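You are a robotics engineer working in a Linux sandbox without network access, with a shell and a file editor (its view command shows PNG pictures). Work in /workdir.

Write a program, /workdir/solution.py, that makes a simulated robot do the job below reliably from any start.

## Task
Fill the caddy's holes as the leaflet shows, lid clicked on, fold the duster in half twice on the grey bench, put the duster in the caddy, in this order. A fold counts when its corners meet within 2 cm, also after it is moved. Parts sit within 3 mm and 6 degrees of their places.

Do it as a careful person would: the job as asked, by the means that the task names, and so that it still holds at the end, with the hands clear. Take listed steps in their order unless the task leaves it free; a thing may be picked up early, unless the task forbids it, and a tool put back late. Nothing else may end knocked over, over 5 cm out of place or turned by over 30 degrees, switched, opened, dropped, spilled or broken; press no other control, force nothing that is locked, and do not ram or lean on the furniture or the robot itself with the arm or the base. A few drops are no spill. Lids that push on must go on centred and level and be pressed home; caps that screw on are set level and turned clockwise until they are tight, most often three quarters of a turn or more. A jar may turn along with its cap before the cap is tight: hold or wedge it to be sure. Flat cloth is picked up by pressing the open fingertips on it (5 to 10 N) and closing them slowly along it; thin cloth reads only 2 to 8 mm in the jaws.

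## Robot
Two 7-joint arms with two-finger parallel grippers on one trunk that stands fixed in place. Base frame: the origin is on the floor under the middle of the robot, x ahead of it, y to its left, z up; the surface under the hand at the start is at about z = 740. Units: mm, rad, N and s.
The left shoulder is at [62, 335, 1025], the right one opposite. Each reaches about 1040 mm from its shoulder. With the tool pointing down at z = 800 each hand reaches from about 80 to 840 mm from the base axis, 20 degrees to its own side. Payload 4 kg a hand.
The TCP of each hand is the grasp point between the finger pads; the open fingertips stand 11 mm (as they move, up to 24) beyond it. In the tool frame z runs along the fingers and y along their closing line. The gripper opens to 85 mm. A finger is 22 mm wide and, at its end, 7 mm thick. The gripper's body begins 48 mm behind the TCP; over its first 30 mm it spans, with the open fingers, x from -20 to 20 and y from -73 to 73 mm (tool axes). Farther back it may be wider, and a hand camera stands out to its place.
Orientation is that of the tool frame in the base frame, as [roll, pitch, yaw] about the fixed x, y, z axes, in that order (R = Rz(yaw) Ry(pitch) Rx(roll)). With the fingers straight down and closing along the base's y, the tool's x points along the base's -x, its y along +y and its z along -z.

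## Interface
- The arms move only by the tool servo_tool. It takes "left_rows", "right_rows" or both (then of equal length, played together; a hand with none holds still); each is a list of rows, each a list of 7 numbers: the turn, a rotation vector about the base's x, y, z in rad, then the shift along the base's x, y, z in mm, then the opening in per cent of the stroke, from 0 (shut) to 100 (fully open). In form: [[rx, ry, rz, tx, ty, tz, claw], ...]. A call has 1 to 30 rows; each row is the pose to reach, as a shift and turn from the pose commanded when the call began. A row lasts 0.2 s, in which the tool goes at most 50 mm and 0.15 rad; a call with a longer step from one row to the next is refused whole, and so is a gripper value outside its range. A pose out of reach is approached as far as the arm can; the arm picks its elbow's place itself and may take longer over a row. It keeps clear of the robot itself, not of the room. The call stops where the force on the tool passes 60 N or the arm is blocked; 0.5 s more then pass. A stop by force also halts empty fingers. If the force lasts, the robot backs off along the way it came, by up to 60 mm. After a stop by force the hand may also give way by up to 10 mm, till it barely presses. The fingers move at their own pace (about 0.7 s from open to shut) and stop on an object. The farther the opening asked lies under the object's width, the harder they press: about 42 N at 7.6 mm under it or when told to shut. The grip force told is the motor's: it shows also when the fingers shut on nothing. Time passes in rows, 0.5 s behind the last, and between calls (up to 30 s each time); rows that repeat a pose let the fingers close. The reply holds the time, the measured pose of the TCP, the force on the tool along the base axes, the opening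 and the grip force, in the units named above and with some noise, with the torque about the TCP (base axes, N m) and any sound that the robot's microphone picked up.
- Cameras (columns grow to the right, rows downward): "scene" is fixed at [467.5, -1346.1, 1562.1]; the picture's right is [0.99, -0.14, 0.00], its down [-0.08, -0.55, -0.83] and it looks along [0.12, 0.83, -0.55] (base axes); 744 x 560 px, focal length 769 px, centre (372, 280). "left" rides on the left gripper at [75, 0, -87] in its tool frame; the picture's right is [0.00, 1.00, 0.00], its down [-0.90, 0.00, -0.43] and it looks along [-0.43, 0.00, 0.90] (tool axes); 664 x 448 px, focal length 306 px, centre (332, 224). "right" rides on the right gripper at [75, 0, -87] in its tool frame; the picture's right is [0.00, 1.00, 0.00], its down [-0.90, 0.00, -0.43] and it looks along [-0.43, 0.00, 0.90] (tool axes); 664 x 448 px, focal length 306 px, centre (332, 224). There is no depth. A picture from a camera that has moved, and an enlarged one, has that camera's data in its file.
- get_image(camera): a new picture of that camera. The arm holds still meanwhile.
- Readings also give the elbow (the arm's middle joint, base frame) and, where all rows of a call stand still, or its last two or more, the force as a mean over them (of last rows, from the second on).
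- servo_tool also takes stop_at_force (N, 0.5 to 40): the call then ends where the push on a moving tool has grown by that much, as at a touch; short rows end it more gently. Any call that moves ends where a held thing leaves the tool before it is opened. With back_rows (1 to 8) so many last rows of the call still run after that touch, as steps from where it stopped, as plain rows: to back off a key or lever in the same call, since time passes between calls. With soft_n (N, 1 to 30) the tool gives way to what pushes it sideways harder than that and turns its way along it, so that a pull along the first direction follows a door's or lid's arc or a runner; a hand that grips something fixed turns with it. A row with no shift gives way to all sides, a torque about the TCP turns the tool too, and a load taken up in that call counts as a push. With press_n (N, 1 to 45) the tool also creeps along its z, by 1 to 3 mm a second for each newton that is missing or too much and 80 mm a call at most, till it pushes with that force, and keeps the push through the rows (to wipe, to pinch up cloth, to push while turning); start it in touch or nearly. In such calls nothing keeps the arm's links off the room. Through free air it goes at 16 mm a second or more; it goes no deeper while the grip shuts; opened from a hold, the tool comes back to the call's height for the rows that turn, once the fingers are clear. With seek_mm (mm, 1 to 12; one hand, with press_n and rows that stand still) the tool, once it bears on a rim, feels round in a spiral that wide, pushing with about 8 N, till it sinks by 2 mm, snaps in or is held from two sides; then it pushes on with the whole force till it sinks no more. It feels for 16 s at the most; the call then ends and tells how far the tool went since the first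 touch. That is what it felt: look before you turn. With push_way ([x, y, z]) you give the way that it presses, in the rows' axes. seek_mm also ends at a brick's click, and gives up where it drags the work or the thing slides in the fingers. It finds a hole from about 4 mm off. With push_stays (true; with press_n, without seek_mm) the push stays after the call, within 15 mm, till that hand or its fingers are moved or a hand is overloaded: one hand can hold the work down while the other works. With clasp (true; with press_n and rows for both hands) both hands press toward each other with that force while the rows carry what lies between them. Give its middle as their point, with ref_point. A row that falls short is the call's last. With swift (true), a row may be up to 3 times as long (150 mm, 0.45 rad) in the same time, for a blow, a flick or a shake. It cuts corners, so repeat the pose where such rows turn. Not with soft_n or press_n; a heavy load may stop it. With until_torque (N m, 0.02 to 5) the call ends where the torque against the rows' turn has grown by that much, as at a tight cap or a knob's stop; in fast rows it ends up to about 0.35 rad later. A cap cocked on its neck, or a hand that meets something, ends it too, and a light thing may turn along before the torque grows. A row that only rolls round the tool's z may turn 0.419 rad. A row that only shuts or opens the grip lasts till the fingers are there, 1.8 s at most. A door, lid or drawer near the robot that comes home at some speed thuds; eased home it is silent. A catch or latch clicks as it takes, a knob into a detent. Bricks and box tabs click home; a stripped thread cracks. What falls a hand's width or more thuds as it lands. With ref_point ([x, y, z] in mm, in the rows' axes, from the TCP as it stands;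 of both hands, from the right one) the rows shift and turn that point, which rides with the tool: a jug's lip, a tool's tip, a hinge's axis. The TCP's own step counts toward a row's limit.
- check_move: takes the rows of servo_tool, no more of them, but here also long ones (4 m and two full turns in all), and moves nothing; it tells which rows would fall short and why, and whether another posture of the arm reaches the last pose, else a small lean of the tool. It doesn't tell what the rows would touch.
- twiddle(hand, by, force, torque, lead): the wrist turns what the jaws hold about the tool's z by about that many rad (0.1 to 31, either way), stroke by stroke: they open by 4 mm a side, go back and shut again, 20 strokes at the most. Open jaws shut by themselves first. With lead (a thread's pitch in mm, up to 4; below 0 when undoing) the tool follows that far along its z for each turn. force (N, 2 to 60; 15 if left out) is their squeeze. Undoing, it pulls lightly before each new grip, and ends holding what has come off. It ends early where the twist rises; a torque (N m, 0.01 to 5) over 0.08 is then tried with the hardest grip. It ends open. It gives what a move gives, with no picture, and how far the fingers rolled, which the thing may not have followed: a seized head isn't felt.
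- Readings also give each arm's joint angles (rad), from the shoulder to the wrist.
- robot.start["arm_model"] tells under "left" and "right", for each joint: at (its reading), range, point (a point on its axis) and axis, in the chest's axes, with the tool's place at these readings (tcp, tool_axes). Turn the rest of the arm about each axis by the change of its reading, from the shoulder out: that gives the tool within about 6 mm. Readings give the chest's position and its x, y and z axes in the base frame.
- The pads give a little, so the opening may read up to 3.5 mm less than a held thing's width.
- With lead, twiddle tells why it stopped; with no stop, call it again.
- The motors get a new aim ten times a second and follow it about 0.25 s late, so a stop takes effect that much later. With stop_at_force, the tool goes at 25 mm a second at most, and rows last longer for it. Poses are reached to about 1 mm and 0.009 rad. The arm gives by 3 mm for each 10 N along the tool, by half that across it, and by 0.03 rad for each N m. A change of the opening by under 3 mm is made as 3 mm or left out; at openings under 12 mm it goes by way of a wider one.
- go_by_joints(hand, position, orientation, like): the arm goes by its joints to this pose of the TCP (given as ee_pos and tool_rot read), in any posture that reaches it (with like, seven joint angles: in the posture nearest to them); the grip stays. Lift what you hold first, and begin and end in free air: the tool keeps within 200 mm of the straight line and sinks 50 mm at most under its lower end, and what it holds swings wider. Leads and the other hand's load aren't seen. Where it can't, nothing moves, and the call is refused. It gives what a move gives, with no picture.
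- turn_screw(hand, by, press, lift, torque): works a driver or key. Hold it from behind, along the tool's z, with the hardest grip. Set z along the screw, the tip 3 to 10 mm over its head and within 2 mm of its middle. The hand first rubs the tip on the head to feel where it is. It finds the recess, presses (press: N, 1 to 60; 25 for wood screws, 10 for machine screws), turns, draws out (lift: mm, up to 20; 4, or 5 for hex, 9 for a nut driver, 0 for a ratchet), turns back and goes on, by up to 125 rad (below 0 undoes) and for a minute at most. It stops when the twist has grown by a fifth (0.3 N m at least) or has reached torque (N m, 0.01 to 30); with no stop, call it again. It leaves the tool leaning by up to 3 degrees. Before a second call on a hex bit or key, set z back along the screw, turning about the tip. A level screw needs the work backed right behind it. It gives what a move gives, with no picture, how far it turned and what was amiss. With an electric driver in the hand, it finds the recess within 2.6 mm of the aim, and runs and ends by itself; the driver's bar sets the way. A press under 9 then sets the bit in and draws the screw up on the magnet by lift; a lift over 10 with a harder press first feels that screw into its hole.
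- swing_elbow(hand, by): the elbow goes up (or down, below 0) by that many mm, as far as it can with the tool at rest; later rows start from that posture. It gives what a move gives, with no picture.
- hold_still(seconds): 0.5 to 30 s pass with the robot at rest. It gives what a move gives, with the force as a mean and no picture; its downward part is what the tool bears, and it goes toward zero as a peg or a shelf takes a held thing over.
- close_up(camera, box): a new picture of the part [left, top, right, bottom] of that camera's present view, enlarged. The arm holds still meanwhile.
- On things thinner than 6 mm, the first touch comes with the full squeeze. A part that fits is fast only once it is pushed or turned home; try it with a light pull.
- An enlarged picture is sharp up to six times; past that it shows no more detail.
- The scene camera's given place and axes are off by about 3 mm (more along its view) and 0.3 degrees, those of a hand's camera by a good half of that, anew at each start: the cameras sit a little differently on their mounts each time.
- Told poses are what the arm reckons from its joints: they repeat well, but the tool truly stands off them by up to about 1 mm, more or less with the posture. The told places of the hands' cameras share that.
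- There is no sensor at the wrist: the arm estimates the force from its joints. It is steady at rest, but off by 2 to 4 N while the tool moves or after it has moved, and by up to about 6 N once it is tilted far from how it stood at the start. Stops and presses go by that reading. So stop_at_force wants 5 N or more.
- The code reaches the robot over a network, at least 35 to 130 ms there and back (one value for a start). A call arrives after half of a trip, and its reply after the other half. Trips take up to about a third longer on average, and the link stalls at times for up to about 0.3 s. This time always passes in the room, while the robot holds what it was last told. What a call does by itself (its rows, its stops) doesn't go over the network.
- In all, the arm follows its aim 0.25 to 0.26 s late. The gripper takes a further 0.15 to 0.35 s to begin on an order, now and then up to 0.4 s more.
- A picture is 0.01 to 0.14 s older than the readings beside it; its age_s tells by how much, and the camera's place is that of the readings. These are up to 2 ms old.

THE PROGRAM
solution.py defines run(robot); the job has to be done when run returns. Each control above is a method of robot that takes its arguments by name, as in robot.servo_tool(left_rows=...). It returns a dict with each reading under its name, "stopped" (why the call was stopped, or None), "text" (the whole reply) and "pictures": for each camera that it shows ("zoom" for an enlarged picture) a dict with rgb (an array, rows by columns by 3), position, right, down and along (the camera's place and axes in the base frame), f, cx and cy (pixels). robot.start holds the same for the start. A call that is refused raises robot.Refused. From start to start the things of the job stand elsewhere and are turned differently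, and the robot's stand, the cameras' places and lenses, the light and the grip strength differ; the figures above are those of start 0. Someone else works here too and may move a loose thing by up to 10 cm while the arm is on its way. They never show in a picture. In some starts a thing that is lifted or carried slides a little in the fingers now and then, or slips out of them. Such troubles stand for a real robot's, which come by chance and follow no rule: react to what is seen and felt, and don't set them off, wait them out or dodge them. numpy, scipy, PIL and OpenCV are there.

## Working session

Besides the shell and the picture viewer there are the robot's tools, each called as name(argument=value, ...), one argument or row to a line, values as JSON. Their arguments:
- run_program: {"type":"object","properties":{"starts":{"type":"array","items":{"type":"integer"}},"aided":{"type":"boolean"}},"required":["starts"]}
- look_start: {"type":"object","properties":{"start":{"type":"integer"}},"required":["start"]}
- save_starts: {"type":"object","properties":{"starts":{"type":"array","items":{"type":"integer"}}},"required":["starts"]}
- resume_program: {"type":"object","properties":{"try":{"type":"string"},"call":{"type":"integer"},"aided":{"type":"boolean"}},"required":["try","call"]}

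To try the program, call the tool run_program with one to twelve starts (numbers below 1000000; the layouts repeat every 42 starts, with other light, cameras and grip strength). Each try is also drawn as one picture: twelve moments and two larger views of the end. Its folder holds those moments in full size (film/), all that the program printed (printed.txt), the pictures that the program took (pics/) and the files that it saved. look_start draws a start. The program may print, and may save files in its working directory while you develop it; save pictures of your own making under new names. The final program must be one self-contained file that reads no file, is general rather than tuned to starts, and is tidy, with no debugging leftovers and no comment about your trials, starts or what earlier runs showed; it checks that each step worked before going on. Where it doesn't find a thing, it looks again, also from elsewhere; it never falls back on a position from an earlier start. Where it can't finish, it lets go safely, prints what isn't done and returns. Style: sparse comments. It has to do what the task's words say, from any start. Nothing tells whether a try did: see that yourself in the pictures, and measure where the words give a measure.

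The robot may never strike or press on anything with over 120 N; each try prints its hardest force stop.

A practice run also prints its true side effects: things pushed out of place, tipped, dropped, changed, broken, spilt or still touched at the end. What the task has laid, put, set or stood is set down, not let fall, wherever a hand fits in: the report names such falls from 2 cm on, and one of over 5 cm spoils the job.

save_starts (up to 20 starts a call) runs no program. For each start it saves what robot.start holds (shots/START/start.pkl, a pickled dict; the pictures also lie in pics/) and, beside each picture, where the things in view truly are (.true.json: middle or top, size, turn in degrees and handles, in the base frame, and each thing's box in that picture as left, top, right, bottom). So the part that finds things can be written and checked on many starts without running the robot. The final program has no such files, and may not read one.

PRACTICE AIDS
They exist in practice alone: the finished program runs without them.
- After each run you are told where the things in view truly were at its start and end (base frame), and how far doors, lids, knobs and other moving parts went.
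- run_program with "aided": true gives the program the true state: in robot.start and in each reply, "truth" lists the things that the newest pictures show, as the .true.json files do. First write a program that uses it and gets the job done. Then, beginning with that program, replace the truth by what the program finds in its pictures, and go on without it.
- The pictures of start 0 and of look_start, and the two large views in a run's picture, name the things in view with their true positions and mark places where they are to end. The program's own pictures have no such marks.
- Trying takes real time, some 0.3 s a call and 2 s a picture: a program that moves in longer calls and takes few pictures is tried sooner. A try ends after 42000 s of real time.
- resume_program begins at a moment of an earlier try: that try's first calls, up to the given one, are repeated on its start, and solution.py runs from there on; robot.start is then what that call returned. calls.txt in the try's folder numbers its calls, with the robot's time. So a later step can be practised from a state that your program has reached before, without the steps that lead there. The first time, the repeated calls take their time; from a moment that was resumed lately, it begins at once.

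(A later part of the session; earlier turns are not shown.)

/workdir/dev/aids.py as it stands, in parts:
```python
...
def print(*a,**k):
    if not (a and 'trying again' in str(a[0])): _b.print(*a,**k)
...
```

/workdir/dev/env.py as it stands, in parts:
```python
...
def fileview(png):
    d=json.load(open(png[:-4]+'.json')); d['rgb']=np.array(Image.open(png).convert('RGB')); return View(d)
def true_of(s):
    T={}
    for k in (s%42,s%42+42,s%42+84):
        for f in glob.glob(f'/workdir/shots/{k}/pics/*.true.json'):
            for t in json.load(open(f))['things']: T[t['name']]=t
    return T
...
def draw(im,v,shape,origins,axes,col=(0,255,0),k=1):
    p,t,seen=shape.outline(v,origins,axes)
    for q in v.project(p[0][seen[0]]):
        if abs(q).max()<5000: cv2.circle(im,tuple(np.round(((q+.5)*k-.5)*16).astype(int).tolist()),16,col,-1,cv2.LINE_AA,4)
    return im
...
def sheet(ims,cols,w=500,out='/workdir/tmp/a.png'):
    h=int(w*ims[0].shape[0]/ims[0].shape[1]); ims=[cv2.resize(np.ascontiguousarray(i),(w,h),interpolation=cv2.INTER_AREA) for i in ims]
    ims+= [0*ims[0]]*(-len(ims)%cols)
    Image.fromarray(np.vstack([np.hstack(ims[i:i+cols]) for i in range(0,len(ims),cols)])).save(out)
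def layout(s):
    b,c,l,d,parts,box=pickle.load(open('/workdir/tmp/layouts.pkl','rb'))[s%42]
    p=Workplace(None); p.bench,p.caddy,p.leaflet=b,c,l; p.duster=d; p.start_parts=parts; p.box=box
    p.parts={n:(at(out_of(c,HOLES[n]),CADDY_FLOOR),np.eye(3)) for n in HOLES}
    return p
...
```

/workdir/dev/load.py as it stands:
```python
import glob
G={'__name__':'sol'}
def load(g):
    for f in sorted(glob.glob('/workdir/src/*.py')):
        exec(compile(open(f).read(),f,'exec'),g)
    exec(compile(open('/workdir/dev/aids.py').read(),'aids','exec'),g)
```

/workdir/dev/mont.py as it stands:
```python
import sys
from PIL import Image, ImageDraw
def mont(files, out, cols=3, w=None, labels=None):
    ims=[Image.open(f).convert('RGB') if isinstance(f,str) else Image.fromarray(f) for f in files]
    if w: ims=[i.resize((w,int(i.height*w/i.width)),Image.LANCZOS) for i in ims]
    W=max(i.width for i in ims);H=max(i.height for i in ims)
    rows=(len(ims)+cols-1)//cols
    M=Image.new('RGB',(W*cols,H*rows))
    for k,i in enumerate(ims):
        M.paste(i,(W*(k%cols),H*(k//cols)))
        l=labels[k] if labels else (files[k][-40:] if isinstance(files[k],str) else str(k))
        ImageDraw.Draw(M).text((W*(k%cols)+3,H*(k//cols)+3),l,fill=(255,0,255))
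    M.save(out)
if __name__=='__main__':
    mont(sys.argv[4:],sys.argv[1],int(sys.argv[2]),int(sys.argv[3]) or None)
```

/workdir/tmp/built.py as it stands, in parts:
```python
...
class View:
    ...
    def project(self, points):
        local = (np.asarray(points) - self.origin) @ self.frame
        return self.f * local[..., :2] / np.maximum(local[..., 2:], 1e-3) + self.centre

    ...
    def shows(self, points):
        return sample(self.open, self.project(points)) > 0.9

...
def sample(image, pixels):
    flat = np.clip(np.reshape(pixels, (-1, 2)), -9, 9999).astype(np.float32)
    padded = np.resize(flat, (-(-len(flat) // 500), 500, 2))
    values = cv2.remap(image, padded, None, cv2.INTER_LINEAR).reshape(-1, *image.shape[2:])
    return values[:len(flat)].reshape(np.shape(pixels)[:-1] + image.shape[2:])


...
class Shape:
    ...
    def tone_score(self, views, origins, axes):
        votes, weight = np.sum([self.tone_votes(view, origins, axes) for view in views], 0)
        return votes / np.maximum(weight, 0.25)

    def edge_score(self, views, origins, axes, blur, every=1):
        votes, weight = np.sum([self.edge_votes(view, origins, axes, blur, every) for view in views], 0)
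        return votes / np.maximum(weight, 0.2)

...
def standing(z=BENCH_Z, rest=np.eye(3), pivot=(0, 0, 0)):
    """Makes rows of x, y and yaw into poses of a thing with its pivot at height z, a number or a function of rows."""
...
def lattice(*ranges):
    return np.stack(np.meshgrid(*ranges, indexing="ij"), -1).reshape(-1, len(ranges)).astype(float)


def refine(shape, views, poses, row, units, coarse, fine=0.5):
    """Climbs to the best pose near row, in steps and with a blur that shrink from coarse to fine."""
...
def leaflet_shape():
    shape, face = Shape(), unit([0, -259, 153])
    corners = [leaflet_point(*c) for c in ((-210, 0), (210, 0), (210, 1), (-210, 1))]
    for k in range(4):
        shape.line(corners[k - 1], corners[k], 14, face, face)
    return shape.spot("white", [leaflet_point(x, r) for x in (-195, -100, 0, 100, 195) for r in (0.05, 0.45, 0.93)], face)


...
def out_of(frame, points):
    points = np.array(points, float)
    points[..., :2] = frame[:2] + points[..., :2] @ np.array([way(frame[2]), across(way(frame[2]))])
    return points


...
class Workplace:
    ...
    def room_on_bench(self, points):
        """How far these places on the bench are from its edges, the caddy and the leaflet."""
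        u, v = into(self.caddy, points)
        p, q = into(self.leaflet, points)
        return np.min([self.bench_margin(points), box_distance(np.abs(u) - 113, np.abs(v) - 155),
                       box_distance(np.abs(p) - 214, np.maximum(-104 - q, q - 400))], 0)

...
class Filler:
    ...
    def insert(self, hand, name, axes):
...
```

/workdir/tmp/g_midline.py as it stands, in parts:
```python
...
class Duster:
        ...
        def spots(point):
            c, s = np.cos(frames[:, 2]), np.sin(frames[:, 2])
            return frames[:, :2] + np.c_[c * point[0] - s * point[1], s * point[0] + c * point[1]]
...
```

```bash
cd /workdir && cat runs/097_start230/notes.txt | head; cat runs/097_start230/printed.txt | head; grep -h furniture runs/09[4-7]_*/notes.txt runs/086*/notes.txt 2>/dev/null| awk '{print}' | cut -c1-200 | head -70; cat dev/env.py
```

```text
[4 t7] furniture [ 727.9 -132.2    0. ] 0.37 0.63 [1012.1  166.    -2.2] 0.15
[8 t10] furniture [ 727.1 -131.6    0. ] 0.40 0.61 [929.2  78.3  -2.2] 0.13
[12 t14] furniture [ 726.9 -131.     0. ] 0.44 0.64 [969.4 135.8  -2.2] 0.09
Stopping: the bench and the leaflet were not found.
Not done: the can is not in its place.
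Not done: the lid is not in its place.
Not done: the stick is not in its place.
Not done: the bar is not in its place.
Not done: the brush is not in its place.
Not done: the duster does not lie folded twice in the caddy.
[4 t7] furniture [ 674.2 -132.2   -0. ] 0.41 0.59 [849.8 -63.3  -1.5] 0.68
[4 t7] furniture [675.6 -29.    0. ] 0.45 0.52 [869.4 -35.6  -1.4] 0.59
[4 t7] furniture [ 725.6 -131.7    0. ] 0.41 0.56 [916.5 -73.1  -1.6] 0.33
[4 t7] furniture [ 678.  -181.8   -0. ] 0.44 0.61 [ 886.9 -237.3   -1.7] 0.68
[4 t7] furniture [725.8  16.1  -0. ] 0.47 0.57 [888.2  55.1  -1.6] 0.73
[4 t7] furniture [ 775.2 -182.    -0. ] 0.49 0.56 [ 987.1 -114.5   -1.7] 0.70
[4 t7] furniture [ 727.  -130.8   -0. ] 0.54 0.55 [858.4 -73.6  -1.3] 0.69
[4 t7] furniture [624.4 -28.9   0. ] 0.46 0.60 [831.4 -44.2  -1.6] 0.62
[4 t7] furniture [629.  -29.8  -0. ] 0.53 0.62 [ 846.1 -138.5   -1.5] 0.69
[4 t7] furniture [823.6 -30.9   0. ] 0.55 0.55 [1016.1   27.5   -1.5] 0.61
[4 t7] furniture [ 671.7 -128.1   -0. ] 0.45 0.56 [801.3 -60.2  -1.4] 0.63
[4 t7] furniture [676.8 324.5  -0. ] 0.49 0.42 [906.9 240.1  -1.5] 0.69
[4 t7] furniture [ 674.2 -132.3   -0. ] 0.41 0.58 [849.8 -63.4  -1.5] 0.68
[4 t7] furniture [675.6 -29.    0. ] 0.45 0.52 [866.8 -35.3  -1.4] 0.60
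[4 t7] furniture [ 725.6 -131.7    0. ] 0.42 0.57 [919.  -73.3  -1.6] 0.32
[4 t7] furniture [ 677.9 -181.8   -0. ] 0.44 0.62 [ 886.5 -237.2   -1.7] 0.68
[4 t7] furniture [ 775.2 -182.    -0. ] 0.49 0.54 [ 987.1 -114.5   -1.7] 0.70
[4 t7] furniture [ 727.  -130.8   -0. ] 0.54 0.54 [858.5 -73.8  -1.3] 0.69
[4 t7] furniture [573.  -79.3   0. ] 0.48 0.65 [798.5   2.8  -1.6] 0.60
[4 t7] furniture [624.4 -28.9   0. ] 0.46 0.60 [831.2 -43.8  -1.6] 0.61
[4 t7] furniture [628.9 -29.5  -0. ] 0.53 0.63 [ 846.2 -138.6   -1.5] 0.68
[4 t7] furniture [825.4 -30.9  -0. ] 0.55 0.54 [1015.8   27.5   -1.5] 0.61
[4 t7] furniture [ 671.8 -128.7   -0. ] 0.45 0.57 [801.5 -60.1  -1.4] 0.63
[4 t7] furniture [677.1 323.9  -0. ] 0.50 0.42 [906.7 240.2  -1.5] 0.69
[4 t7] furniture [ 674.2 -132.2   -0. ] 0.41 0.58 [850.  -63.1  -1.5] 0.68
[4 t7] furniture [675.6 -29.    0. ] 0.45 0.52 [866.8 -35.3  -1.4] 0.60
[4 t7] furniture [ 725.3 -131.1   -0. ] 0.42 0.57 [917.8 -73.2  -1.6] 0.33
[4 t7] furniture [ 678.  -181.8   -0. ] 0.44 0.61 [ 886.6 -237.3   -1.7] 0.67
[4 t7] furniture [ 775.2 -182.    -0. ] 0.49 0.56 [ 987.1 -114.5   -1.7] 0.70
[4 t7] furniture [ 727.2 -130.8   -0. ] 0.54 0.54 [858.8 -73.8  -1.3] 0.69
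[4 t7] furniture [573.4 -79.3   0. ] 0.48 0.66 [798.5   2.8  -1.6] 0.60
[4 t7] furniture [624.7 -29.1   0. ] 0.46 0.60 [831.5 -43.7  -1.6] 0.62
[4 t7] furniture [628.9 -29.5  -0. ] 0.53 0.63 [ 846.2 -138.6   -1.5] 0.68
[4 t7] furniture [823.6 -30.9   0. ] 0.55 0.55 [1015.8   27.4   -1.5] 0.61
[4 t7] furniture [ 671.9 -128.4   -0. ] 0.45 0.57 [801.5 -60.   -1.4] 0.63
[4 t7] furniture [676.8 324.2  -0. ] 0.50 0.42 [906.9 240.1  -1.5] 0.70
[4 t7] furniture [ 580.3 -129.8    0. ] 0.48 0.62 [ 792.3 -214.7   -1.5] 0.54
[4 t7] furniture [575.6 -79.8   0. ] 0.49 0.62 [801.2   0.7  -1.6] 0.74
[4 t7] furniture [572.9 -30.6   0. ] 0.51 0.57 [ 815.8 -113.7   -1.6] 0.62
[4 t7] furniture [572.  -76.8   0. ] 0.54 0.64 [786.1 -63.5  -1.5] 0.58
[4 t7] furniture [ 727.9 -132.2    0. ] 0.37 0.63 [1012.1  166.    -2.2] 0.15
[8 t10] furniture [ 727.1 -131.6    0. ] 0.40 0.61 [929.2  78.3  -2.2] 0.13
[12 t14] furniture [ 726.9 -131.     0. ] 0.44 0.64 [969.4 135.8  -2.2] 0.09
[4 t7] furniture [ 675.6 -176.2    0. ] 0.41 0.67 [ 874.5 -238.6   -1.7] 0.64
[4 t7] furniture [725.6  20.3  -0. ] 0.55 0.61 [892.   55.8  -1.6] 0.58
[4 t7] furniture [ 725.6 -137.9   -0. ] 0.48 0.59 [859.7 -82.1  -1.3] 0.64
[4 t7] furniture [627.6 -28.8   0. ] 0.46 0.47 [838.9 -38.3  -1.6] 0.42
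[4 t7] furniture [824.7 -32.7  -0. ] 0.53 0.51 [1010.1   33.2   -1.5] 0.66
[4 t7] furniture [677.8 319.9  -0. ] 0.50 0.37 [914.7 236.2  -1.5] 0.59
[4 t7] furniture [576.2 -79.7  -0. ] 0.59 0.61 [ 775.2 -101.1   -1.7] 0.73
import sys,pickle,json,glob,os; sys.path.insert(0,'/workdir/dev')
import load; load.load(globals())
from mont import mont
from PIL import Image
def mkview(d):
    v=View.__new__(View); v.__dict__.update(d); return v
def fileview(png):
    d=json.load(open(png[:-4]+'.json')); d['rgb']=np.array(Image.open(png).convert('RGB')); return View(d)
def true_of(s):
    T={}
    for k in (s%42,s%42+42,s%42+84):
        for f in glob.glob(f'/workdir/shots/{k}/pics/*.true.json'):
            for t in json.load(open(f))['things']: T[t['name']]=t
    return T
def mkview(d,cast=None):
    return View(dict(rgb=d['rgb'],position=d['origin'],right=d['frame'][:,0],down=d['frame'][:,1],along=d['frame'][:,2],f=d['f'],cx=d['centre'][0]+.5,cy=d['centre'][1]+.5),cast)
def draw(im,v,shape,origins,axes,col=(0,255,0),k=1):
    p,t,seen=shape.outline(v,origins,axes)
    for q in v.project(p[0][seen[0]]):
        if abs(q).max()<5000: cv2.circle(im,tuple(np.round(((q+.5)*k-.5)*16).astype(int).tolist()),16,col,-1,cv2.LINE_AA,4)
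    return im
def runviews(run):
    out={}
    with open(f'/workdir/runs/{run}/views.pkl','rb') as f:
        while True:
            try: r=pickle.load(f)
            except EOFError: break
            out[r[0]]=r
    return out
def runfile(run,n):
    fs=sorted(f for f in glob.glob(f'/workdir/runs/{run}/pics/*.png') if not os.path.basename(f).startswith('000_'))
    fs.sort(key=lambda f:int(os.path.basename(f).split('_')[0]))
    ks=sorted(runviews(run)); return fs[len(fs)-len(ks)+ks.index(n)]
def runview(run,n):
    r=runviews(run)[n]; f=runfile(run,n)
    d=json.load(open(f[:-4]+'.json')); d['rgb']=np.array(Image.open(f).convert('RGB')); v=View(d,r[3])
    if r[2]: v.ride(*r[2])
    v.state=r[4]; v.cam=r[1]; v.hand=r[2]
    return v
def sheet(ims,cols,w=500,out='/workdir/tmp/a.png'):
    h=int(w*ims[0].shape[0]/ims[0].shape[1]); ims=[cv2.resize(np.ascontiguousarray(i),(w,h),interpolation=cv2.INTER_AREA) for i in ims]
    ims+= [0*ims[0]]*(-len(ims)%cols)
    Image.fromarray(np.vstack([np.hstack(ims[i:i+cols]) for i in range(0,len(ims),cols)])).save(out)
def layout(s):
    b,c,l,d,parts,box=pickle.load(open('/workdir/tmp/layouts.pkl','rb'))[s%42]
    p=Workplace(None); p.bench,p.caddy,p.leaflet=b,c,l; p.duster=d; p.start_parts=parts; p.box=box
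    p.parts={n:(at(out_of(c,HOLES[n]),CADDY_FLOOR),np.eye(3)) for n in HOLES}
    return p
def plan_im(p,polys=(),label=''):
    im=np.full((200,300,3),255,np.uint8); f=lambda q:np.c_[160-np.array(q)[:,1]/6.2,195-np.array(q)[:,0]/6.2].astype(np.int32)
    R=lambda fr,a,b,c=None:out_of(fr,[(a,b),(-a,b),(-a,-b if c is None else c),(a,-b if c is None else c)])
    cv2.polylines(im,[f(R(p.bench,360,620))],True,(0,0,0)); cv2.fillPoly(im,[f(R(p.caddy,113,155))],(200,150,90)); cv2.fillPoly(im,[f(R(p.caddy,113,-71,-155))],(130,60,30)); cv2.fillPoly(im,[f(R(p.leaflet,210,100))],(150,150,255))
    cv2.fillPoly(im,[f(p.box)],(240,220,0))
    for q in f(list(p.start_parts.values())): cv2.circle(im,tuple(q.tolist()),3,(0,0,200),-1)
    for h in HANDS: cv2.circle(im,tuple(f([SHOULDER[h]])[0].tolist()),int(712/6.2),(0,180,0))
    for q in polys: cv2.polylines(im,[f(q)],True,(255,0,0))
    cv2.putText(im,label,(2,12),0,0.45,(255,0,255)); return im
def looks(run,cams=('left',),r=260,mark=True):
    ims=[]
    for n,rec in sorted(runviews(run).items()):
        if rec[1] not in cams: continue
        v=runview(run,n); t=[t for t in v.state.get('truth') or [] if t['name']=='duster']
        if rec[1]=='scene':
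            h=v.rgb.shape[0]; im=cv2.resize(v.rgb[:,(v.rgb.shape[1]-h)//2:][:,:h],(520,520))
        else:
            y=v.yellow()
            if y.sum()<800 or v.origin[2]<1000 or v.f>345: continue
            c=v.on_level(np.argwhere(y).mean(0)[::-1],742) if not t else t[0]['centre']
            s=np.linspace(r,-r,520); P=at(c,742)+np.dstack([*np.meshgrid(s,s,indexing='ij'),np.zeros((520,520))])
            im=cv2.remap(v.rgb,v.project(P).astype(np.float32),None,cv2.INTER_CUBIC)
            if t and mark:
                for i,k in enumerate(t[0]['own_corners']):
                    q=v.on_level(v.project(np.array(k)),742); cv2.circle(im,(int(260-(q[1]-c[1])*260/r),int(260-(q[0]-c[0])*260/r)),4,[(255,0,0),(0,160,0),(0,0,255),(255,255,255)][i],-1)
        cv2.putText(im,'%s %d'%(run,n),(4,22),0,0.7,(255,0,255),2); ims.append(im)
    return ims
_runview0=runview
_KEEP={}
def runview(run,n):
    f='/workdir/keep/%s.pkl'%run
    if run not in _KEEP: _KEEP.clear(); _KEEP[run]=pickle.load(open(f,'rb')) if os.path.exists(f) else {}
    if n not in _KEEP[run]: return _runview0(run,n)
    png,d,r=_KEEP[run][n]; import io
    d=dict(d); d['rgb']=np.array(Image.open(io.BytesIO(png)).convert('RGB')); v=View(d,r[3])
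    if r[2]: v.ride(*r[2])
    v.state=r[4]; v.cam=r[1]; v.hand=r[2]
    return v
def keep(run,ns):
    rv=runviews(run); out={}
    for n in ns:
        if n in rv: f=runfile(run,n); out[n]=(open(f,'rb').read(),json.load(open(f[:-4]+'.json')),rv[n])
    pickle.dump(out,open('/workdir/keep/%s.pkl'%run,'wb'))
```

```bash
cd /workdir && cat src/b_vision.py
```

```text
class View:
    """A picture with its camera. Its tones are log red/green, blue/green and brightness against the bench."""

    def __init__(self, picture, cast=None):
        self.rgb = np.ascontiguousarray(picture["rgb"], np.uint8)
        self.origin = np.array(picture["position"], float)
        self.frame = np.array([picture["right"], picture["down"], picture["along"]], float).T
        self.f = float(picture["f"])
        self.centre = np.array([picture["cx"], picture["cy"]], float) - 0.5
        self.size = np.array(self.rgb.shape[1::-1])
        self.open = np.ones(self.rgb.shape[:2], np.float32)
        self.log = np.log(self.rgb.astype(np.float32) + 8)
        self.tensors = {}
        self.balance(cast)

    def balance(self, cast, bench=None):
        red, green, blue = cv2.split(cv2.GaussianBlur(self.log, (0, 0), 0.8))
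        tones = np.dstack([red - green, blue - green, green])
        low, high = bench or ((400, -600), (800, 500))
        pixels = np.dstack(np.meshgrid(np.arange(0, self.size[0], 6), np.arange(0, self.size[1], 6)))
        ground = self.on_level(pixels, BENCH_Z)[..., :2]
        some = tones[::6, ::6]
        grey = np.all(np.abs(some[..., :2] - (0 if cast is None else cast)) < (0.14 if cast is None else 0.06), -1)
        grey &= some[..., 2] > 4.2
        chosen = grey & np.all((ground > low) & (ground < high), -1)
        if chosen.sum() < 100:
            chosen = grey if grey.sum() >= 100 else np.ones_like(grey)
        usual = np.median(some[chosen], 0)
        self.cast = usual[:2] if cast is None else cast
        self.tones = tones - np.float32([*self.cast, usual[2]])

    def ride(self, pos, axes, width, offset):
        """Corrects the place of a hand's camera and blanks out its own fingers."""
        self.origin = self.origin + axes @ offset
        half, tip = width / 2, fingertip(width)
        boxes = [((-12, 12), (half - 1, half + 10), (tip - 40, tip + 1)),
                 ((-12, 12), (half, half + 16), (tip - 45, tip - 6)),
                 ((-19, 19), (half + 2, half + 36), (tip - 62, tip - 37)),
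                 ((-20, 20), (0, 75), (-70, -47))]
        for box, side in itertools.product(boxes, (1, -1)):
            self.blank(pos + (lattice(*box) * [1, side, 1]) @ axes.T)

    def blank(self, points):
        """Leaves out the part of the picture that a convex thing with these points covers."""
        pixels = np.clip(self.project(points), -5000, 5000).astype(np.int32)
        self.open = cv2.fillConvexPoly(self.open.copy(), cv2.convexHull(pixels), 0.0)

    def without(self, things, heap=()):
        """This view with these things left out, and the yellow that reaches these places on the bench."""
        view = copy.copy(self)
        if len(heap):
            labels = cv2.connectedComponents(cv2.dilate(self.yellow().astype(np.uint8), np.ones((3, 3))))[1]
            pixels = self.project(np.c_[heap, np.full(len(heap), BENCH_Z + 14)])
            columns, rows = pixels[np.all((pixels > 0) & (pixels < self.size - 1), 1)].astype(int).T
            view.open = self.open * ~(np.isin(labels, labels[rows, columns]) & (labels > 0))
        for points in things:
            if np.all((points - self.origin) @ self.frame[:, 2] > 5):
                view.blank(points)
        return view

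    def yellow(self):
        """Where the picture shows the duster."""
        red, blue, light = cv2.split(self.tones)
        sure = (blue < -0.6) & (red < 0.4) & (light > -0.9) & (self.open > 0)
        likely = (blue < -0.33 - 0.3 * np.maximum(red - 0.1, 0)) & (red < 0.42)
        count, labels = cv2.connectedComponents(likely.astype(np.uint8), connectivity=4)
        votes = np.bincount(labels[sure], minlength=count)
        return likely & (votes > max(30, 0.03 * votes.max()))[labels]

    def project(self, points):
        local = (np.asarray(points) - self.origin) @ self.frame
        return self.f * local[..., :2] / np.maximum(local[..., 2:], 1e-3) + self.centre

    def rays(self, pixels):
        flat = (np.asarray(pixels, float) - self.centre) / self.f
        return np.concatenate([flat, np.ones_like(flat[..., :1])], -1) @ self.frame.T

    def on_level(self, pixels, z):
        rays = self.rays(pixels)
        return self.origin + rays * (z - self.origin[2]) / np.minimum(rays[..., 2:], -1e-3)

    def scale(self, point):
        """Pixels to a millimetre at this point."""
        return self.f / max((np.asarray(point) - self.origin) @ self.frame[:, 2], 30.0)

    def shows(self, points):
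        return sample(self.open, self.project(points)) > 0.9

    def tensor(self, blur):
        step = max(0, round(2 * math.log2(max(blur, 0.1) / 0.8)))
        if step not in self.tensors:
            blur = 0.8 * 2 ** (step / 2)
            fine = max(0.7, blur / 2)
            smooth = cv2.GaussianBlur(self.log, (0, 0), fine)
            gx, gy = (cv2.Sobel(smooth, cv2.CV_32F, i, 1 - i, scale=0.125) for i in (1, 0))
            products = np.dstack([(a * b).mean(2) for a, b in ((gx, gx), (gx, gy), (gy, gy))])
            self.tensors[step] = cv2.GaussianBlur(products, (0, 0), blur) * 9 * math.hypot(fine, 0.8) * blur
        return self.tensors[step]


def sample(image, pixels):
    flat = np.clip(np.reshape(pixels, (-1, 2)), -9, 9999).astype(np.float32)
    padded = np.resize(flat, (-(-len(flat) // 500), 500, 2))
    values = cv2.remap(image, padded, None, cv2.INTER_LINEAR).reshape(-1, *image.shape[2:])
    return values[:len(flat)].reshape(np.shape(pixels)[:-1] + image.shape[2:])


TONES = {
    "red": ((0.55, -0.35, -1.5), (1.0, 0.05, 0.0)),
    "white": ((-0.04, -0.07, 0.3), (0.05, 0.04, 1.5)),
    "pale": ((-0.03, -0.14, 0.0), (0.06, 0.03, 1.5)),
    "cream": ((-0.02, -0.25, 0.25), (0.1, -0.04, 1.5)),
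    "blue": ((-1.2, 0.15, -1.5), (-0.1, 0.9, 0.1)),
    "bristle": ((0.05, -0.24, -1.4), (0.16, -0.07, 0.0)),
    "brass": ((0.1, -0.9, -1.2), (0.3, -0.4, 0.4)),
    "handle": ((0.19, -0.4, -1.5), (0.5, -0.1, -0.1)),
    "steel": ((-0.03, -0.13, -0.4), (0.06, 0.04, 1.5)),
    "tray": ((0.08, -0.33, -0.3), (0.19, -0.19, 0.7)),
    "block": ((0.14, -0.26, -0.7), (0.42, -0.03, 0.1)),
    "bench": ((-0.04, -0.03, -0.5), (0.02, 0.08, 0.25)),
}


def likeness(tones, low, high):
    outside = np.maximum(np.maximum(low - tones, tones - high), 0) / np.float32([0.04, 0.04, 0.15])
    return np.exp(-0.5 * (outside ** 2).sum(-1))


class Shape:
    """The edges and coloured spots of a thing, in a frame at the middle of its foot."""

    def __init__(self, profile=()):
        self.profile = np.array(profile, float)
        self.edges = np.zeros((0, 4, 3))
        self.spots = np.zeros((0, 4, 3))

    def edge(self, points, tangents, face, other_face):
        rows = np.stack(np.broadcast_arrays(points, tangents, face, other_face), 1)
        self.edges = np.concatenate([self.edges, rows])
        return self

    def line(self, a, b, count, face=UP, other_face=UP):
        a, b = np.array(a, float), np.array(b, float)
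        return self.edge(a + np.outer((np.arange(count) + 0.5) / count, b - a), unit(b - a), face, other_face)

    def frame(self, middle, half, z, count):
        corners = [at(np.add(middle, np.multiply(half, s)), z) for s in ((1, 1), (-1, 1), (-1, -1), (1, -1))]
        for k in range(4):
            self.line(corners[k - 1], corners[k], count)
        return self

    def ring(self, radius, z, count, end=0, middle=(0, 0)):
        """A circle on the side of a round thing (inside, for a radius below 0), or at its upper (1) or lower (-1) end."""
        out = np.array([at(way(a), 0) for a in (np.arange(count) + 0.5) * 2 * math.pi / count])
        return self.edge(at(middle, z) + radius * out, np.cross(UP, out), out, end * UP if end else out)

    def spot(self, tone, points, facing=UP):
        rows = np.stack(np.broadcast_arrays(np.atleast_2d(points), unit(facing), *TONES[tone]), 1)
        self.spots = np.concatenate([self.spots, rows])
        return self

    def above(self, z):
        """This shape without its edges under a height."""
        shape = copy.copy(self)
        shape.edges = self.edges[self.edges[:, 0, 2] > z]
        return shape

    def facing(self, view, origins, axes):
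        """The camera's place in the thing's frame; a round thing is spun to face it."""
        eye = np.einsum("nij,ni->nj", axes, view.origin - origins)
        if not len(self.profile):
            return eye, axes
        spun = axes @ turn(np.outer(np.arctan2(eye[:, 1], eye[:, 0]), UP))
        return np.stack([np.hypot(eye[:, 0], eye[:, 1]), 0 * eye[:, 0], eye[:, 2]], 1), spun

    def covered(self, points, eye):
        """Whether the top of a round thing hides these points."""
        if not len(self.profile):
            return np.zeros(points.shape[:2], bool)
        radius, top = self.profile[-1]
        sight = eye[:, None] - points
        share = (top - points[..., 2]) / np.maximum(sight[..., 2], 1e-3)
        crossing = points[..., :2] + share[..., None] * sight[..., :2]
        return (points[..., 2] < top - 12) & ((crossing ** 2).sum(-1) < (radius - 0.3) ** 2)

    def outline(self, view, origins, axes, every=1):
        eye, axes = self.facing(view, origins, axes)
        points, tangents, face, other_face = self.edges[::every].transpose(1, 0, 2)
        seen = np.maximum(eye @ face.T - (points * face).sum(1), eye @ other_face.T - (points * other_face).sum(1)) > 0
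        points, tangents = (np.broadcast_to(a, (len(eye),) + a.shape) for a in (points, tangents))
        if len(self.profile) and self.profile[-1, 1] > 20:
            z = np.repeat(np.arange(4, self.profile[-1, 1] - 2, 6 * every), 2)
            radius = np.interp(z, self.profile[:, 1], self.profile[:, 0])
            angle = np.arccos(np.minimum(radius / np.maximum(eye[:, :1], 1e-3), 1)) * np.resize([1, -1], len(z))
            sides = np.stack(np.broadcast_arrays(radius * np.cos(angle), radius * np.sin(angle), z), -1)
            points = np.concatenate([points, sides], 1)
            tangents = np.concatenate([tangents, np.broadcast_to(UP, sides.shape)], 1)
            seen = np.concatenate([seen, eye[:, :1] > radius + 0.1 * np.abs(eye[:, 2:])], 1)
        back = axes.transpose(0, 2, 1)
        return origins[:, None] + points @ back, tangents @ back, seen & ~self.covered(points, eye)

    def edge_votes(self, view, origins, axes, blur, every=1):
        points, tangents, seen = self.outline(view, origins, axes, every)
        pixels = view.project(points)
        dx, dy = np.moveaxis(view.project(points + tangents) - pixels, -1, 0)
        xx, xy, yy = np.moveaxis(sample(view.tensor(blur * view.scale(origins.mean(0))), pixels), -1, 0)
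        crosswise = np.maximum(xx * dy * dy - 2 * xy * dx * dy + yy * dx * dx, 0) / (dx * dx + dy * dy + 1e-9)
        strength = np.maximum(np.sqrt(crosswise) - np.sqrt(np.maximum(xx + yy - crosswise, 0)), 0)
        weight = seen * sample(view.open, pixels)
        return (weight * strength / (strength + 0.15)).mean(1), weight.mean(1)

    def tone_votes(self, view, origins, axes):
        eye, axes = self.facing(view, origins, axes)
        points, facing, low, high = self.spots.transpose(1, 0, 2)
        seen = eye @ facing.T - (points * facing).sum(1) > 0.2 * np.linalg.norm(eye, axis=1, keepdims=True)
        points = np.broadcast_to(points, (len(eye),) + points.shape)
        pixels = view.project(origins[:, None] + points @ axes.transpose(0, 2, 1))
        weight = (seen & ~self.covered(points, eye)) * sample(view.open, pixels)
        return (weight * likeness(sample(view.tones, pixels), low, high)).mean(1), weight.mean(1)

    def tone_score(self, views, origins, axes):
        votes, weight = np.sum([self.tone_votes(view, origins, axes) for view in views], 0)
        return votes / np.maximum(weight, 0.25)

    def edge_score(self, views, origins, axes, blur, every=1):
        votes, weight = np.sum([self.edge_votes(view, origins, axes, blur, every) for view in views], 0)
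        return votes / np.maximum(weight, 0.2)

    def score(self, views, origins, axes, blur, every=1):
        return self.edge_score(views, origins, axes, blur, every) * (0.2 + 0.8 * self.tone_score(views, origins, axes))


def standing(z=BENCH_Z, rest=np.eye(3), pivot=(0, 0, 0)):
    """Makes rows of x, y and yaw into poses of a thing with its pivot at height z, a number or a function of rows."""
    def poses(rows):
        axes = turn(np.outer(rows[:, 2], UP)) @ rest
        heights = z(rows) if callable(z) else np.full(len(rows), z)
        return np.c_[rows[:, :2], heights] - axes @ np.asarray(pivot, float), axes
    return poses


def lattice(*ranges):
    return np.stack(np.meshgrid(*ranges, indexing="ij"), -1).reshape(-1, len(ranges)).astype(float)


def refine(shape, views, poses, row, units, coarse, fine=0.5):
    """Climbs to the best pose near row, in steps and with a blur that shrink from coarse to fine."""
    near = [0, -0.5, 0.5, -1, 1, -1.7, 1.7][:{1: 7, 2: 7, 3: 5}.get(np.count_nonzero(units), 3)]
    moves = lattice(*[np.array(near) * u if u else [0] for u in units])
    row, step = np.array(row, float), float(coarse)
    for _ in range(60):
        judge = shape.score if step > 2.5 else shape.edge_score
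        index = int(np.argmax(judge(views, *poses(row + 1.5 * step * moves), max(step, fine))))
        row = row + 1.5 * step * moves[index]
        if index == 0:
            step /= 2
            if step < fine / 10:
                break
    return row, float(shape.score(views, *poses(row[None]), fine)[0])


def search(shape, views, poses, rows, units, coarse, fine=0.5, tries=3):
    """The best pose among and between these rows, and its score."""
    def in_chunks(function, some):
        return np.concatenate([function(*poses(c)) for c in np.array_split(some, len(some) // 4000 + 1)])

    tones = in_chunks(lambda *pose: shape.tone_score(views, *pose), rows)
    rows = rows[tones >= 0.7 * tones.max() - 0.05] if tones.max() > 0.15 else rows[:1]
    if len(rows) > 1500:
        rows = rows[np.argsort(-in_chunks(lambda *pose: shape.score(views, *pose, coarse, 4), rows))[:1500]]
    scores = in_chunks(lambda *pose: shape.score(views, *pose, coarse), rows)
    found = []
    while len(rows) and len(found) < tries:
        row = rows[np.argmax(scores)]
        found.append(refine(shape, views, poses, row, units, coarse, fine))
        apart = np.linalg.norm(rows[:, :2] - row[:2], axis=1) > 4 * coarse
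        rows, scores = rows[apart], scores[apart]
    return max(found, key=lambda pair: pair[1])


PAD_BIAS = np.array([-0.1, 0.0, -0.2])
FRONT = (1, 0, 0)
BENCH_HALF = np.array([360.0, 620.0])
BLOCK_TOP, CADDY_FLOOR, TRAY_TOP = BENCH_Z + 22, BENCH_Z + 6, BENCH_Z + 34
TRAY_MIDDLE = np.array([0.0, 42.0])
HOLES = {"can": np.array([-74.0, -113.0]), "stick": np.array([-8.0, -113.0]),
         "bar": np.array([43.0, -113.0]), "brush": np.array([90.0, -113.0])}


def bar_shape():
    shape = Shape().spot("red", [(x, y, 62) for x in (-7, 7) for y in (-7, 7)])
    for k in range(4):
        out, side = at(way(k * math.pi / 2), 0), at(way((k + 1) * math.pi / 2), 0)
        shape.line(11.7 * out - 10 * side + 61.7 * UP, 11.7 * out + 10 * side + 61.7 * UP, 5, out, UP)
        shape.line(11.7 * out - 10 * side + 0.3 * UP, 11.7 * out + 10 * side + 0.3 * UP, 4, out, -UP)
        shape.line(11.7 * (out + side), 11.7 * (out + side) + 62 * UP, 7, out, side)
        shape.spot("red", [12 * out + z * UP for z in (8, 30, 52)], out)
    return shape


def block_shape(holes=tuple(HOLES)):
    shape = Shape().spot("block", [(x, y, 22) for x in (-106, -36, 18, 68, 106) for y in (-145, -95)])
    shape.line((-113, -155, 22), (113, -155, 22), 16)
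    for x in (-113, 113):
        shape.line((x, -155, 22), (x, -78, 22), 7)
    for name, radius, count in (("can", 27, 28), ("stick", 14, 20), ("brush", 9, 20)):
        if name in holes:
            shape.ring(radius, 22, count, 1, HOLES[name])
    return shape.frame(HOLES["bar"], (13, 13), 22, 6) if "bar" in holes else shape


def caddy_shape():
    shape = block_shape().frame(TRAY_MIDDLE, (113, 113), 34, 12).frame(TRAY_MIDDLE, (105, 105), 34, 8)
    return shape.spot("tray", [(x, 42 + y, 6) for x in (-75, 0, 75) for y in (-75, 0, 75)])


def leaflet_point(x, rise):
    return np.array([x, -96 + 153 * rise, 5 + 259 * rise])


def leaflet_shape():
    shape, face = Shape(), unit([0, -259, 153])
    corners = [leaflet_point(*c) for c in ((-210, 0), (210, 0), (210, 1), (-210, 1))]
    for k in range(4):
        shape.line(corners[k - 1], corners[k], 14, face, face)
    return shape.spot("white", [leaflet_point(x, r) for x in (-195, -100, 0, 100, 195) for r in (0.05, 0.45, 0.93)], face)


def bench_shape():
    x, y = BENCH_HALF
    shape = Shape().line((-x, -y, 0), (-x, y, 0), 50).line((-x, y, 0), (x / 2, y, 0), 25)
    shape.line((-x, -y, 0), (x / 2, -y, 0), 25)
    return shape.spot("bench", [(u, v, 0) for u in (15 - x, 120 - x, 0) for v in np.linspace(15 - y, y - 15, 7)])


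def bench_end_shape(side):
    x, y = BENCH_HALF
    shape = Shape().line((-x, side * (y - 3), 0), (x / 2, side * (y - 3), 0), 25)
    return shape.spot("bench", lattice(np.arange(20 - x, 0, 40), [side * (y - 20)], [0]))


SHAPES = {
    "can": Shape([(26, 0), (26, 33), (25.2, 34), (25.2, 42)]).ring(25, 42, 40, 1).ring(-24.3, 38, 30).ring(26, 0.5, 16, -1)
    .spot("cream", [(-8, 0, 38), (10, 0, 38), (0, 14, 38), (0, -14, 38)])
    .spot("blue", [(26, 0, 15), (26, 0, 28), (22.5, 13, 22), (22.5, -13, 22), (26, 0, 5)], FRONT)
    .spot("steel", [(25, 0, 38)], FRONT),
    "lid": Shape([(27, 0), (26.5, 11)]).ring(26, 10.3, 40, 1).ring(27, 1, 40, -1)
    .spot("steel", [(0, 0, 11), (18, 0, 11), (-18, 0, 11), (0, 18, 11), (0, -18, 11)]),
    "stick": Shape([(13, 0), (13, 56)]).ring(12.6, 55.5, 28, 1).ring(12.8, 0.5, 16, -1)
    .spot("white", [(6, 0, 56), (-6, 6, 56), (-6, -6, 56)]).spot("pale", [(13, 0, z) for z in (18, 32, 46)], FRONT),
    "bar": bar_shape(),
    "brush": Shape([(8, 0), (8, 18), (10, 32), (10, 46), (8, 51), (8, 58), (12.2, 80)]).ring(12.1, 80, 28, 1)
    .ring(7.3, 0.6, 14, -1).ring(8.3, 50, 12).ring(8.3, 57, 12).spot("bristle", [(5, 0, 80), (-4, 4, 80), (-4, -4, 80)])
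    .spot("handle", [(9, 0, 26), (10, 0, 40)], FRONT).spot("brass", [(8, y, 54) for y in (-3, 0, 3)], FRONT)
    .spot("bristle", [(9.5, 0, 66), (11, 0, 74)], FRONT),
}
PARTS = tuple(SHAPES)
UPTURNED_BASE = Shape([(26, 0), (26, 42)]).ring(25.6, 42, 40, 1).spot("steel", lattice((-10, 10), (-10, 10), [42]))
UPTURNED_LABEL = Shape([(26, 0), (26, 42)]).spot("blue", [at(26 * way(angle), 37.5) for angle in (-0.5, 0, 0.5)], FRONT)


def pad_shape(width):
    """The outline of the finger pads in the tool frame, as the hand's own camera sees it."""
    shape, tip = Shape(), fingertip(width)
    for y in (width / 2, -width / 2):
        out = math.copysign(1, y)
        shape.line((10, y + 1.5 * out, tip - 2.7), (10, y + 6 * out, tip - 2.7), 12, FRONT, FRONT)
        shape.line((11, y + 6.3 * out, tip - 14), (11, y + 6.3 * out, tip - 6), 8, FRONT, FRONT)
        shape.line((-11, y, tip - 30), (-11, y, tip - 7), 12, FRONT, FRONT)
        shape.line((-5, y, tip), (5, y, tip), 12, FRONT, FRONT)
    return shape


def mount_offset(views, width):
    """Where a hand's camera truly sits against its told place, from the sight of its fingers."""
    shape, shift = pad_shape(width), np.zeros(3)
    views = [copy.copy(view) for view in views]
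    for view in views:
        view.open = np.ones_like(view.open)
    for step, reach in ((1.0, 6), (0.3, 4), (0.08, 4)):
        shifts = shift + step * lattice(*[np.arange(-reach, reach + 1)] * 3)
        votes = 0
        for view in views:
            axes = view.frame @ CAMERA_AXES.T
            origins = view.origin - (CAMERA_AT + shifts) @ axes.T
            votes += shape.edge_votes(view, origins, np.broadcast_to(axes, (len(shifts), 3, 3)), max(0.6 * step, 0.25))[0]
        shift = shifts[np.argmax(votes)]
    return shift - PAD_BIAS
```

```bash
cd /workdir && ls runs/097_start230/pics; python3 - <<'E'
import sys; sys.path.insert(0,'dev')
from env import *
fs=sorted(glob.glob('runs/097_start230/pics/*.png'))
ims=[]
for f in fs[:9]:
    v=fileview(f); im=v.rgb.copy()
    draw(im,v,leaflet_shape(),*standing()(np.array([[917,-73.2,-1.6]])))
    cv2.putText(im,f[-14:],(4,22),0,0.7,(255,0,255),2); ims.append(cv2.resize(im,(664,448)))
sheet(ims,3,600)
print(layout(230).leaflet, true_of(20).get('leaflet'))
E
```

```text
000_left.json
000_left.png
000_right.json
000_right.png
000_scene.json
000_scene.png
003_left.json
003_left.png
004_right.json
004_right.png
005_scene.json
005_scene.png
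007_left.json
007_left.png
008_right.json
008_right.png
009_scene.json
009_scene.png
011_left.json
011_left.png
012_right.json
012_right.png
013_scene.json
013_scene.png
[923.5 -69.   -1.6] None
```

View /workdir/tmp/a.png

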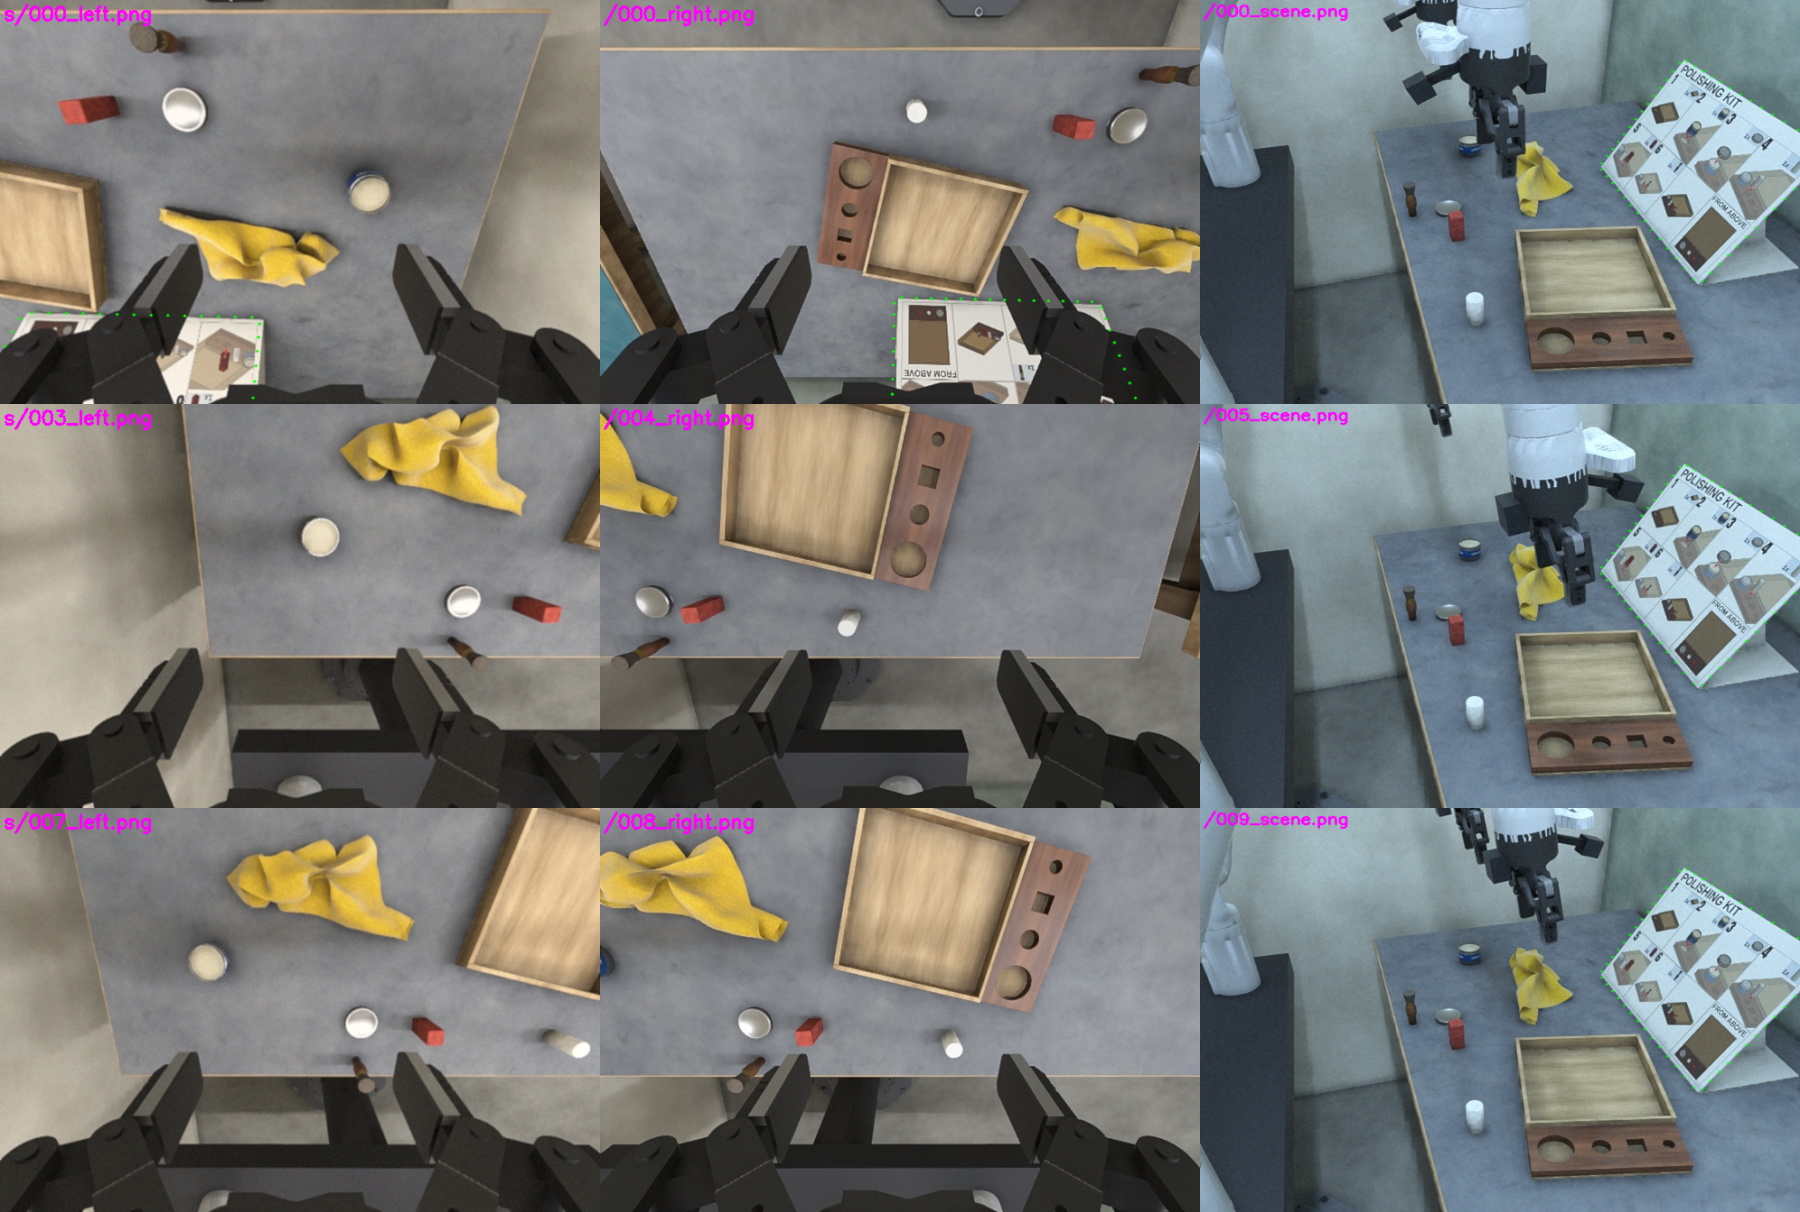

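```bash
cd /workdir && ls shots | wc -l; ls runs | grep -c .; ls -d runs/*/pics | wc -l; python3 - <<'E'
import sys; sys.path.insert(0,'dev')
from env import *
np.set_printoptions(precision=2,suppress=True,linewidth=200)
for run in ['097_start230','097_start241','097_start213','096_start20','097_start236']:
    fs=sorted(glob.glob(f'runs/{run}/pics/*.png'))[:6]
    s=int(run.split('start')[1])
    vs=[fileview(f) for f in fs]
    L=leaflet_shape()
    row,sc=refine(L,vs,standing(),layout(s).leaflet,(1,1,0.005),2.4,2)
    P=standing()(row[None])
    print(run,row,sc,L.edge_score(vs,*P,2),L.tone_score(vs,*P))
    for v,f in zip(vs,fs):
        pts=P[0][0]+L.spots[:,0]@P[1][0].T
        t=sample(v.tones,v.project(pts)); ok=v.shows(pts)
        if ok.any(): print('  ',f[-14:],v.cast,np.median(t[ok],0),ok.sum())
E
```

```text
46
267
78
097_start230 [919.24 -71.91  -1.61] 0.265245851971308 [0.66] [0.25]
   s/000_left.png [0.   0.01] [ 0.03 -0.06  0.5 ] 5
   /000_right.png [-0.02  0.04] [ 0.03 -0.07  0.42] 10
   /000_scene.png [-0.01 -0.12] [-0.13  0.19  0.25] 14
   /005_scene.png [-0.01 -0.12] [-0.13  0.18  0.31] 14
097_start241 [836.94 -38.52  -1.57] 0.42458772834587094 [0.57] [0.69]
   s/000_left.png [-0.04  0.06] [ 0.01 -0.04 -0.3 ] 10
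   /000_right.png [-0.05  0.04] [ 0.03 -0.05  0.42] 10
   /000_scene.png [-0.02  0.02] [ 0.03 -0.06  0.43] 15
   /005_scene.png [-0.02  0.02] [ 0.03 -0.06  0.45] 15
097_start213 [801.13   0.96  -1.56] 0.6055946204337433 [0.71] [0.81]
   s/000_left.png [-0.01  0.03] [ 0.02 -0.04  0.43] 10
   /000_right.png [-0.02  0.06] [ 0.02 -0.04  0.37] 10
   /000_scene.png [-0.02  0.05] [ 0.02 -0.05  0.39] 14
   s/003_left.png [-0.01  0.02] [ 0.02 -0.03  0.48] 3
   /004_right.png [-0.02  0.05] [ 0.02 -0.03  0.37] 3
   /005_scene.png [-0.02  0.05] [ 0.02 -0.05  0.43] 14Traceback (most recent call last):
  File "<stdin>", line 9, in <module>
  File "/workdir/src/b_vision.py", line 253, in refine
    index = int(np.argmax(judge(views, *poses(row + 1.5 * step * moves), max(step, fine))))
                          ~~~~~^^^^^^^^^^^^^^^^^^^^^^^^^^^^^^^^^^^^^^^^^^^^^^^^^^^^^^^^^^
  File "/workdir/src/b_vision.py", line 226, in edge_score
    votes, weight = np.sum([self.edge_votes(view, origins, axes, blur, every) for view in views], 0)
    ^^^^^^^^^^^^^
TypeError: cannot unpack non-iterable numpy.float64 object
```

```bash
cd /workdir && cat > tmp/cast.py <<'E'
import sys; sys.path.insert(0,'dev')
from env import *
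np.set_printoptions(precision=2,suppress=True,linewidth=200)
out={'left':[],'right':[],'scene':[]}
seen=set()
for d in sorted(glob.glob('shots/*/pics')+glob.glob('runs/*/pics')):
    s=int(d.split('/')[1].split('start')[-1].split('_')[0])
    if s in seen or not os.path.exists(d+'/000_scene.png'): continue
    seen.add(s); p=layout(s)
    for cam in out:
        v=fileview(f'{d}/000_{cam}.png')
        P=out_of(p.bench,lattice(np.arange(-340,100,15),np.arange(-600,600,15),[740]))
        P=P[(p.room_on_bench(P)>15)]
        px=v.project(P); ok=v.shows(P)&((px[:,1]<260)|(cam=='scene'))
        if ok.sum()<30: continue
        t=np.median(sample(v.tones,px[ok]),0)
        out[cam].append([s,*(t[:2]+v.cast),*t])
for cam,r in out.items():
    r=np.array(r); print(cam,len(r),r[:,1:3].mean(0),r[:,1:3].std(0),r[:,1:3].min(0),r[:,1:3].max(0)); print(r[np.abs(r[:,3:5]).max(1)>0.025])
E
python3 tmp/cast.py
```

```text
left 81 [-0.01  0.01] [0.03 0.03] [-0.08 -0.04] [0.05 0.08]
[]
right 81 [-0.02  0.02] [0.03 0.03] [-0.08 -0.04] [0.04 0.1 ]
[]
scene 81 [-0.02  0.01] [0.03 0.03] [-0.16 -0.07] [0.07 0.13]
[[230.    -0.16   0.13  -0.16   0.25  -0.26]]
```

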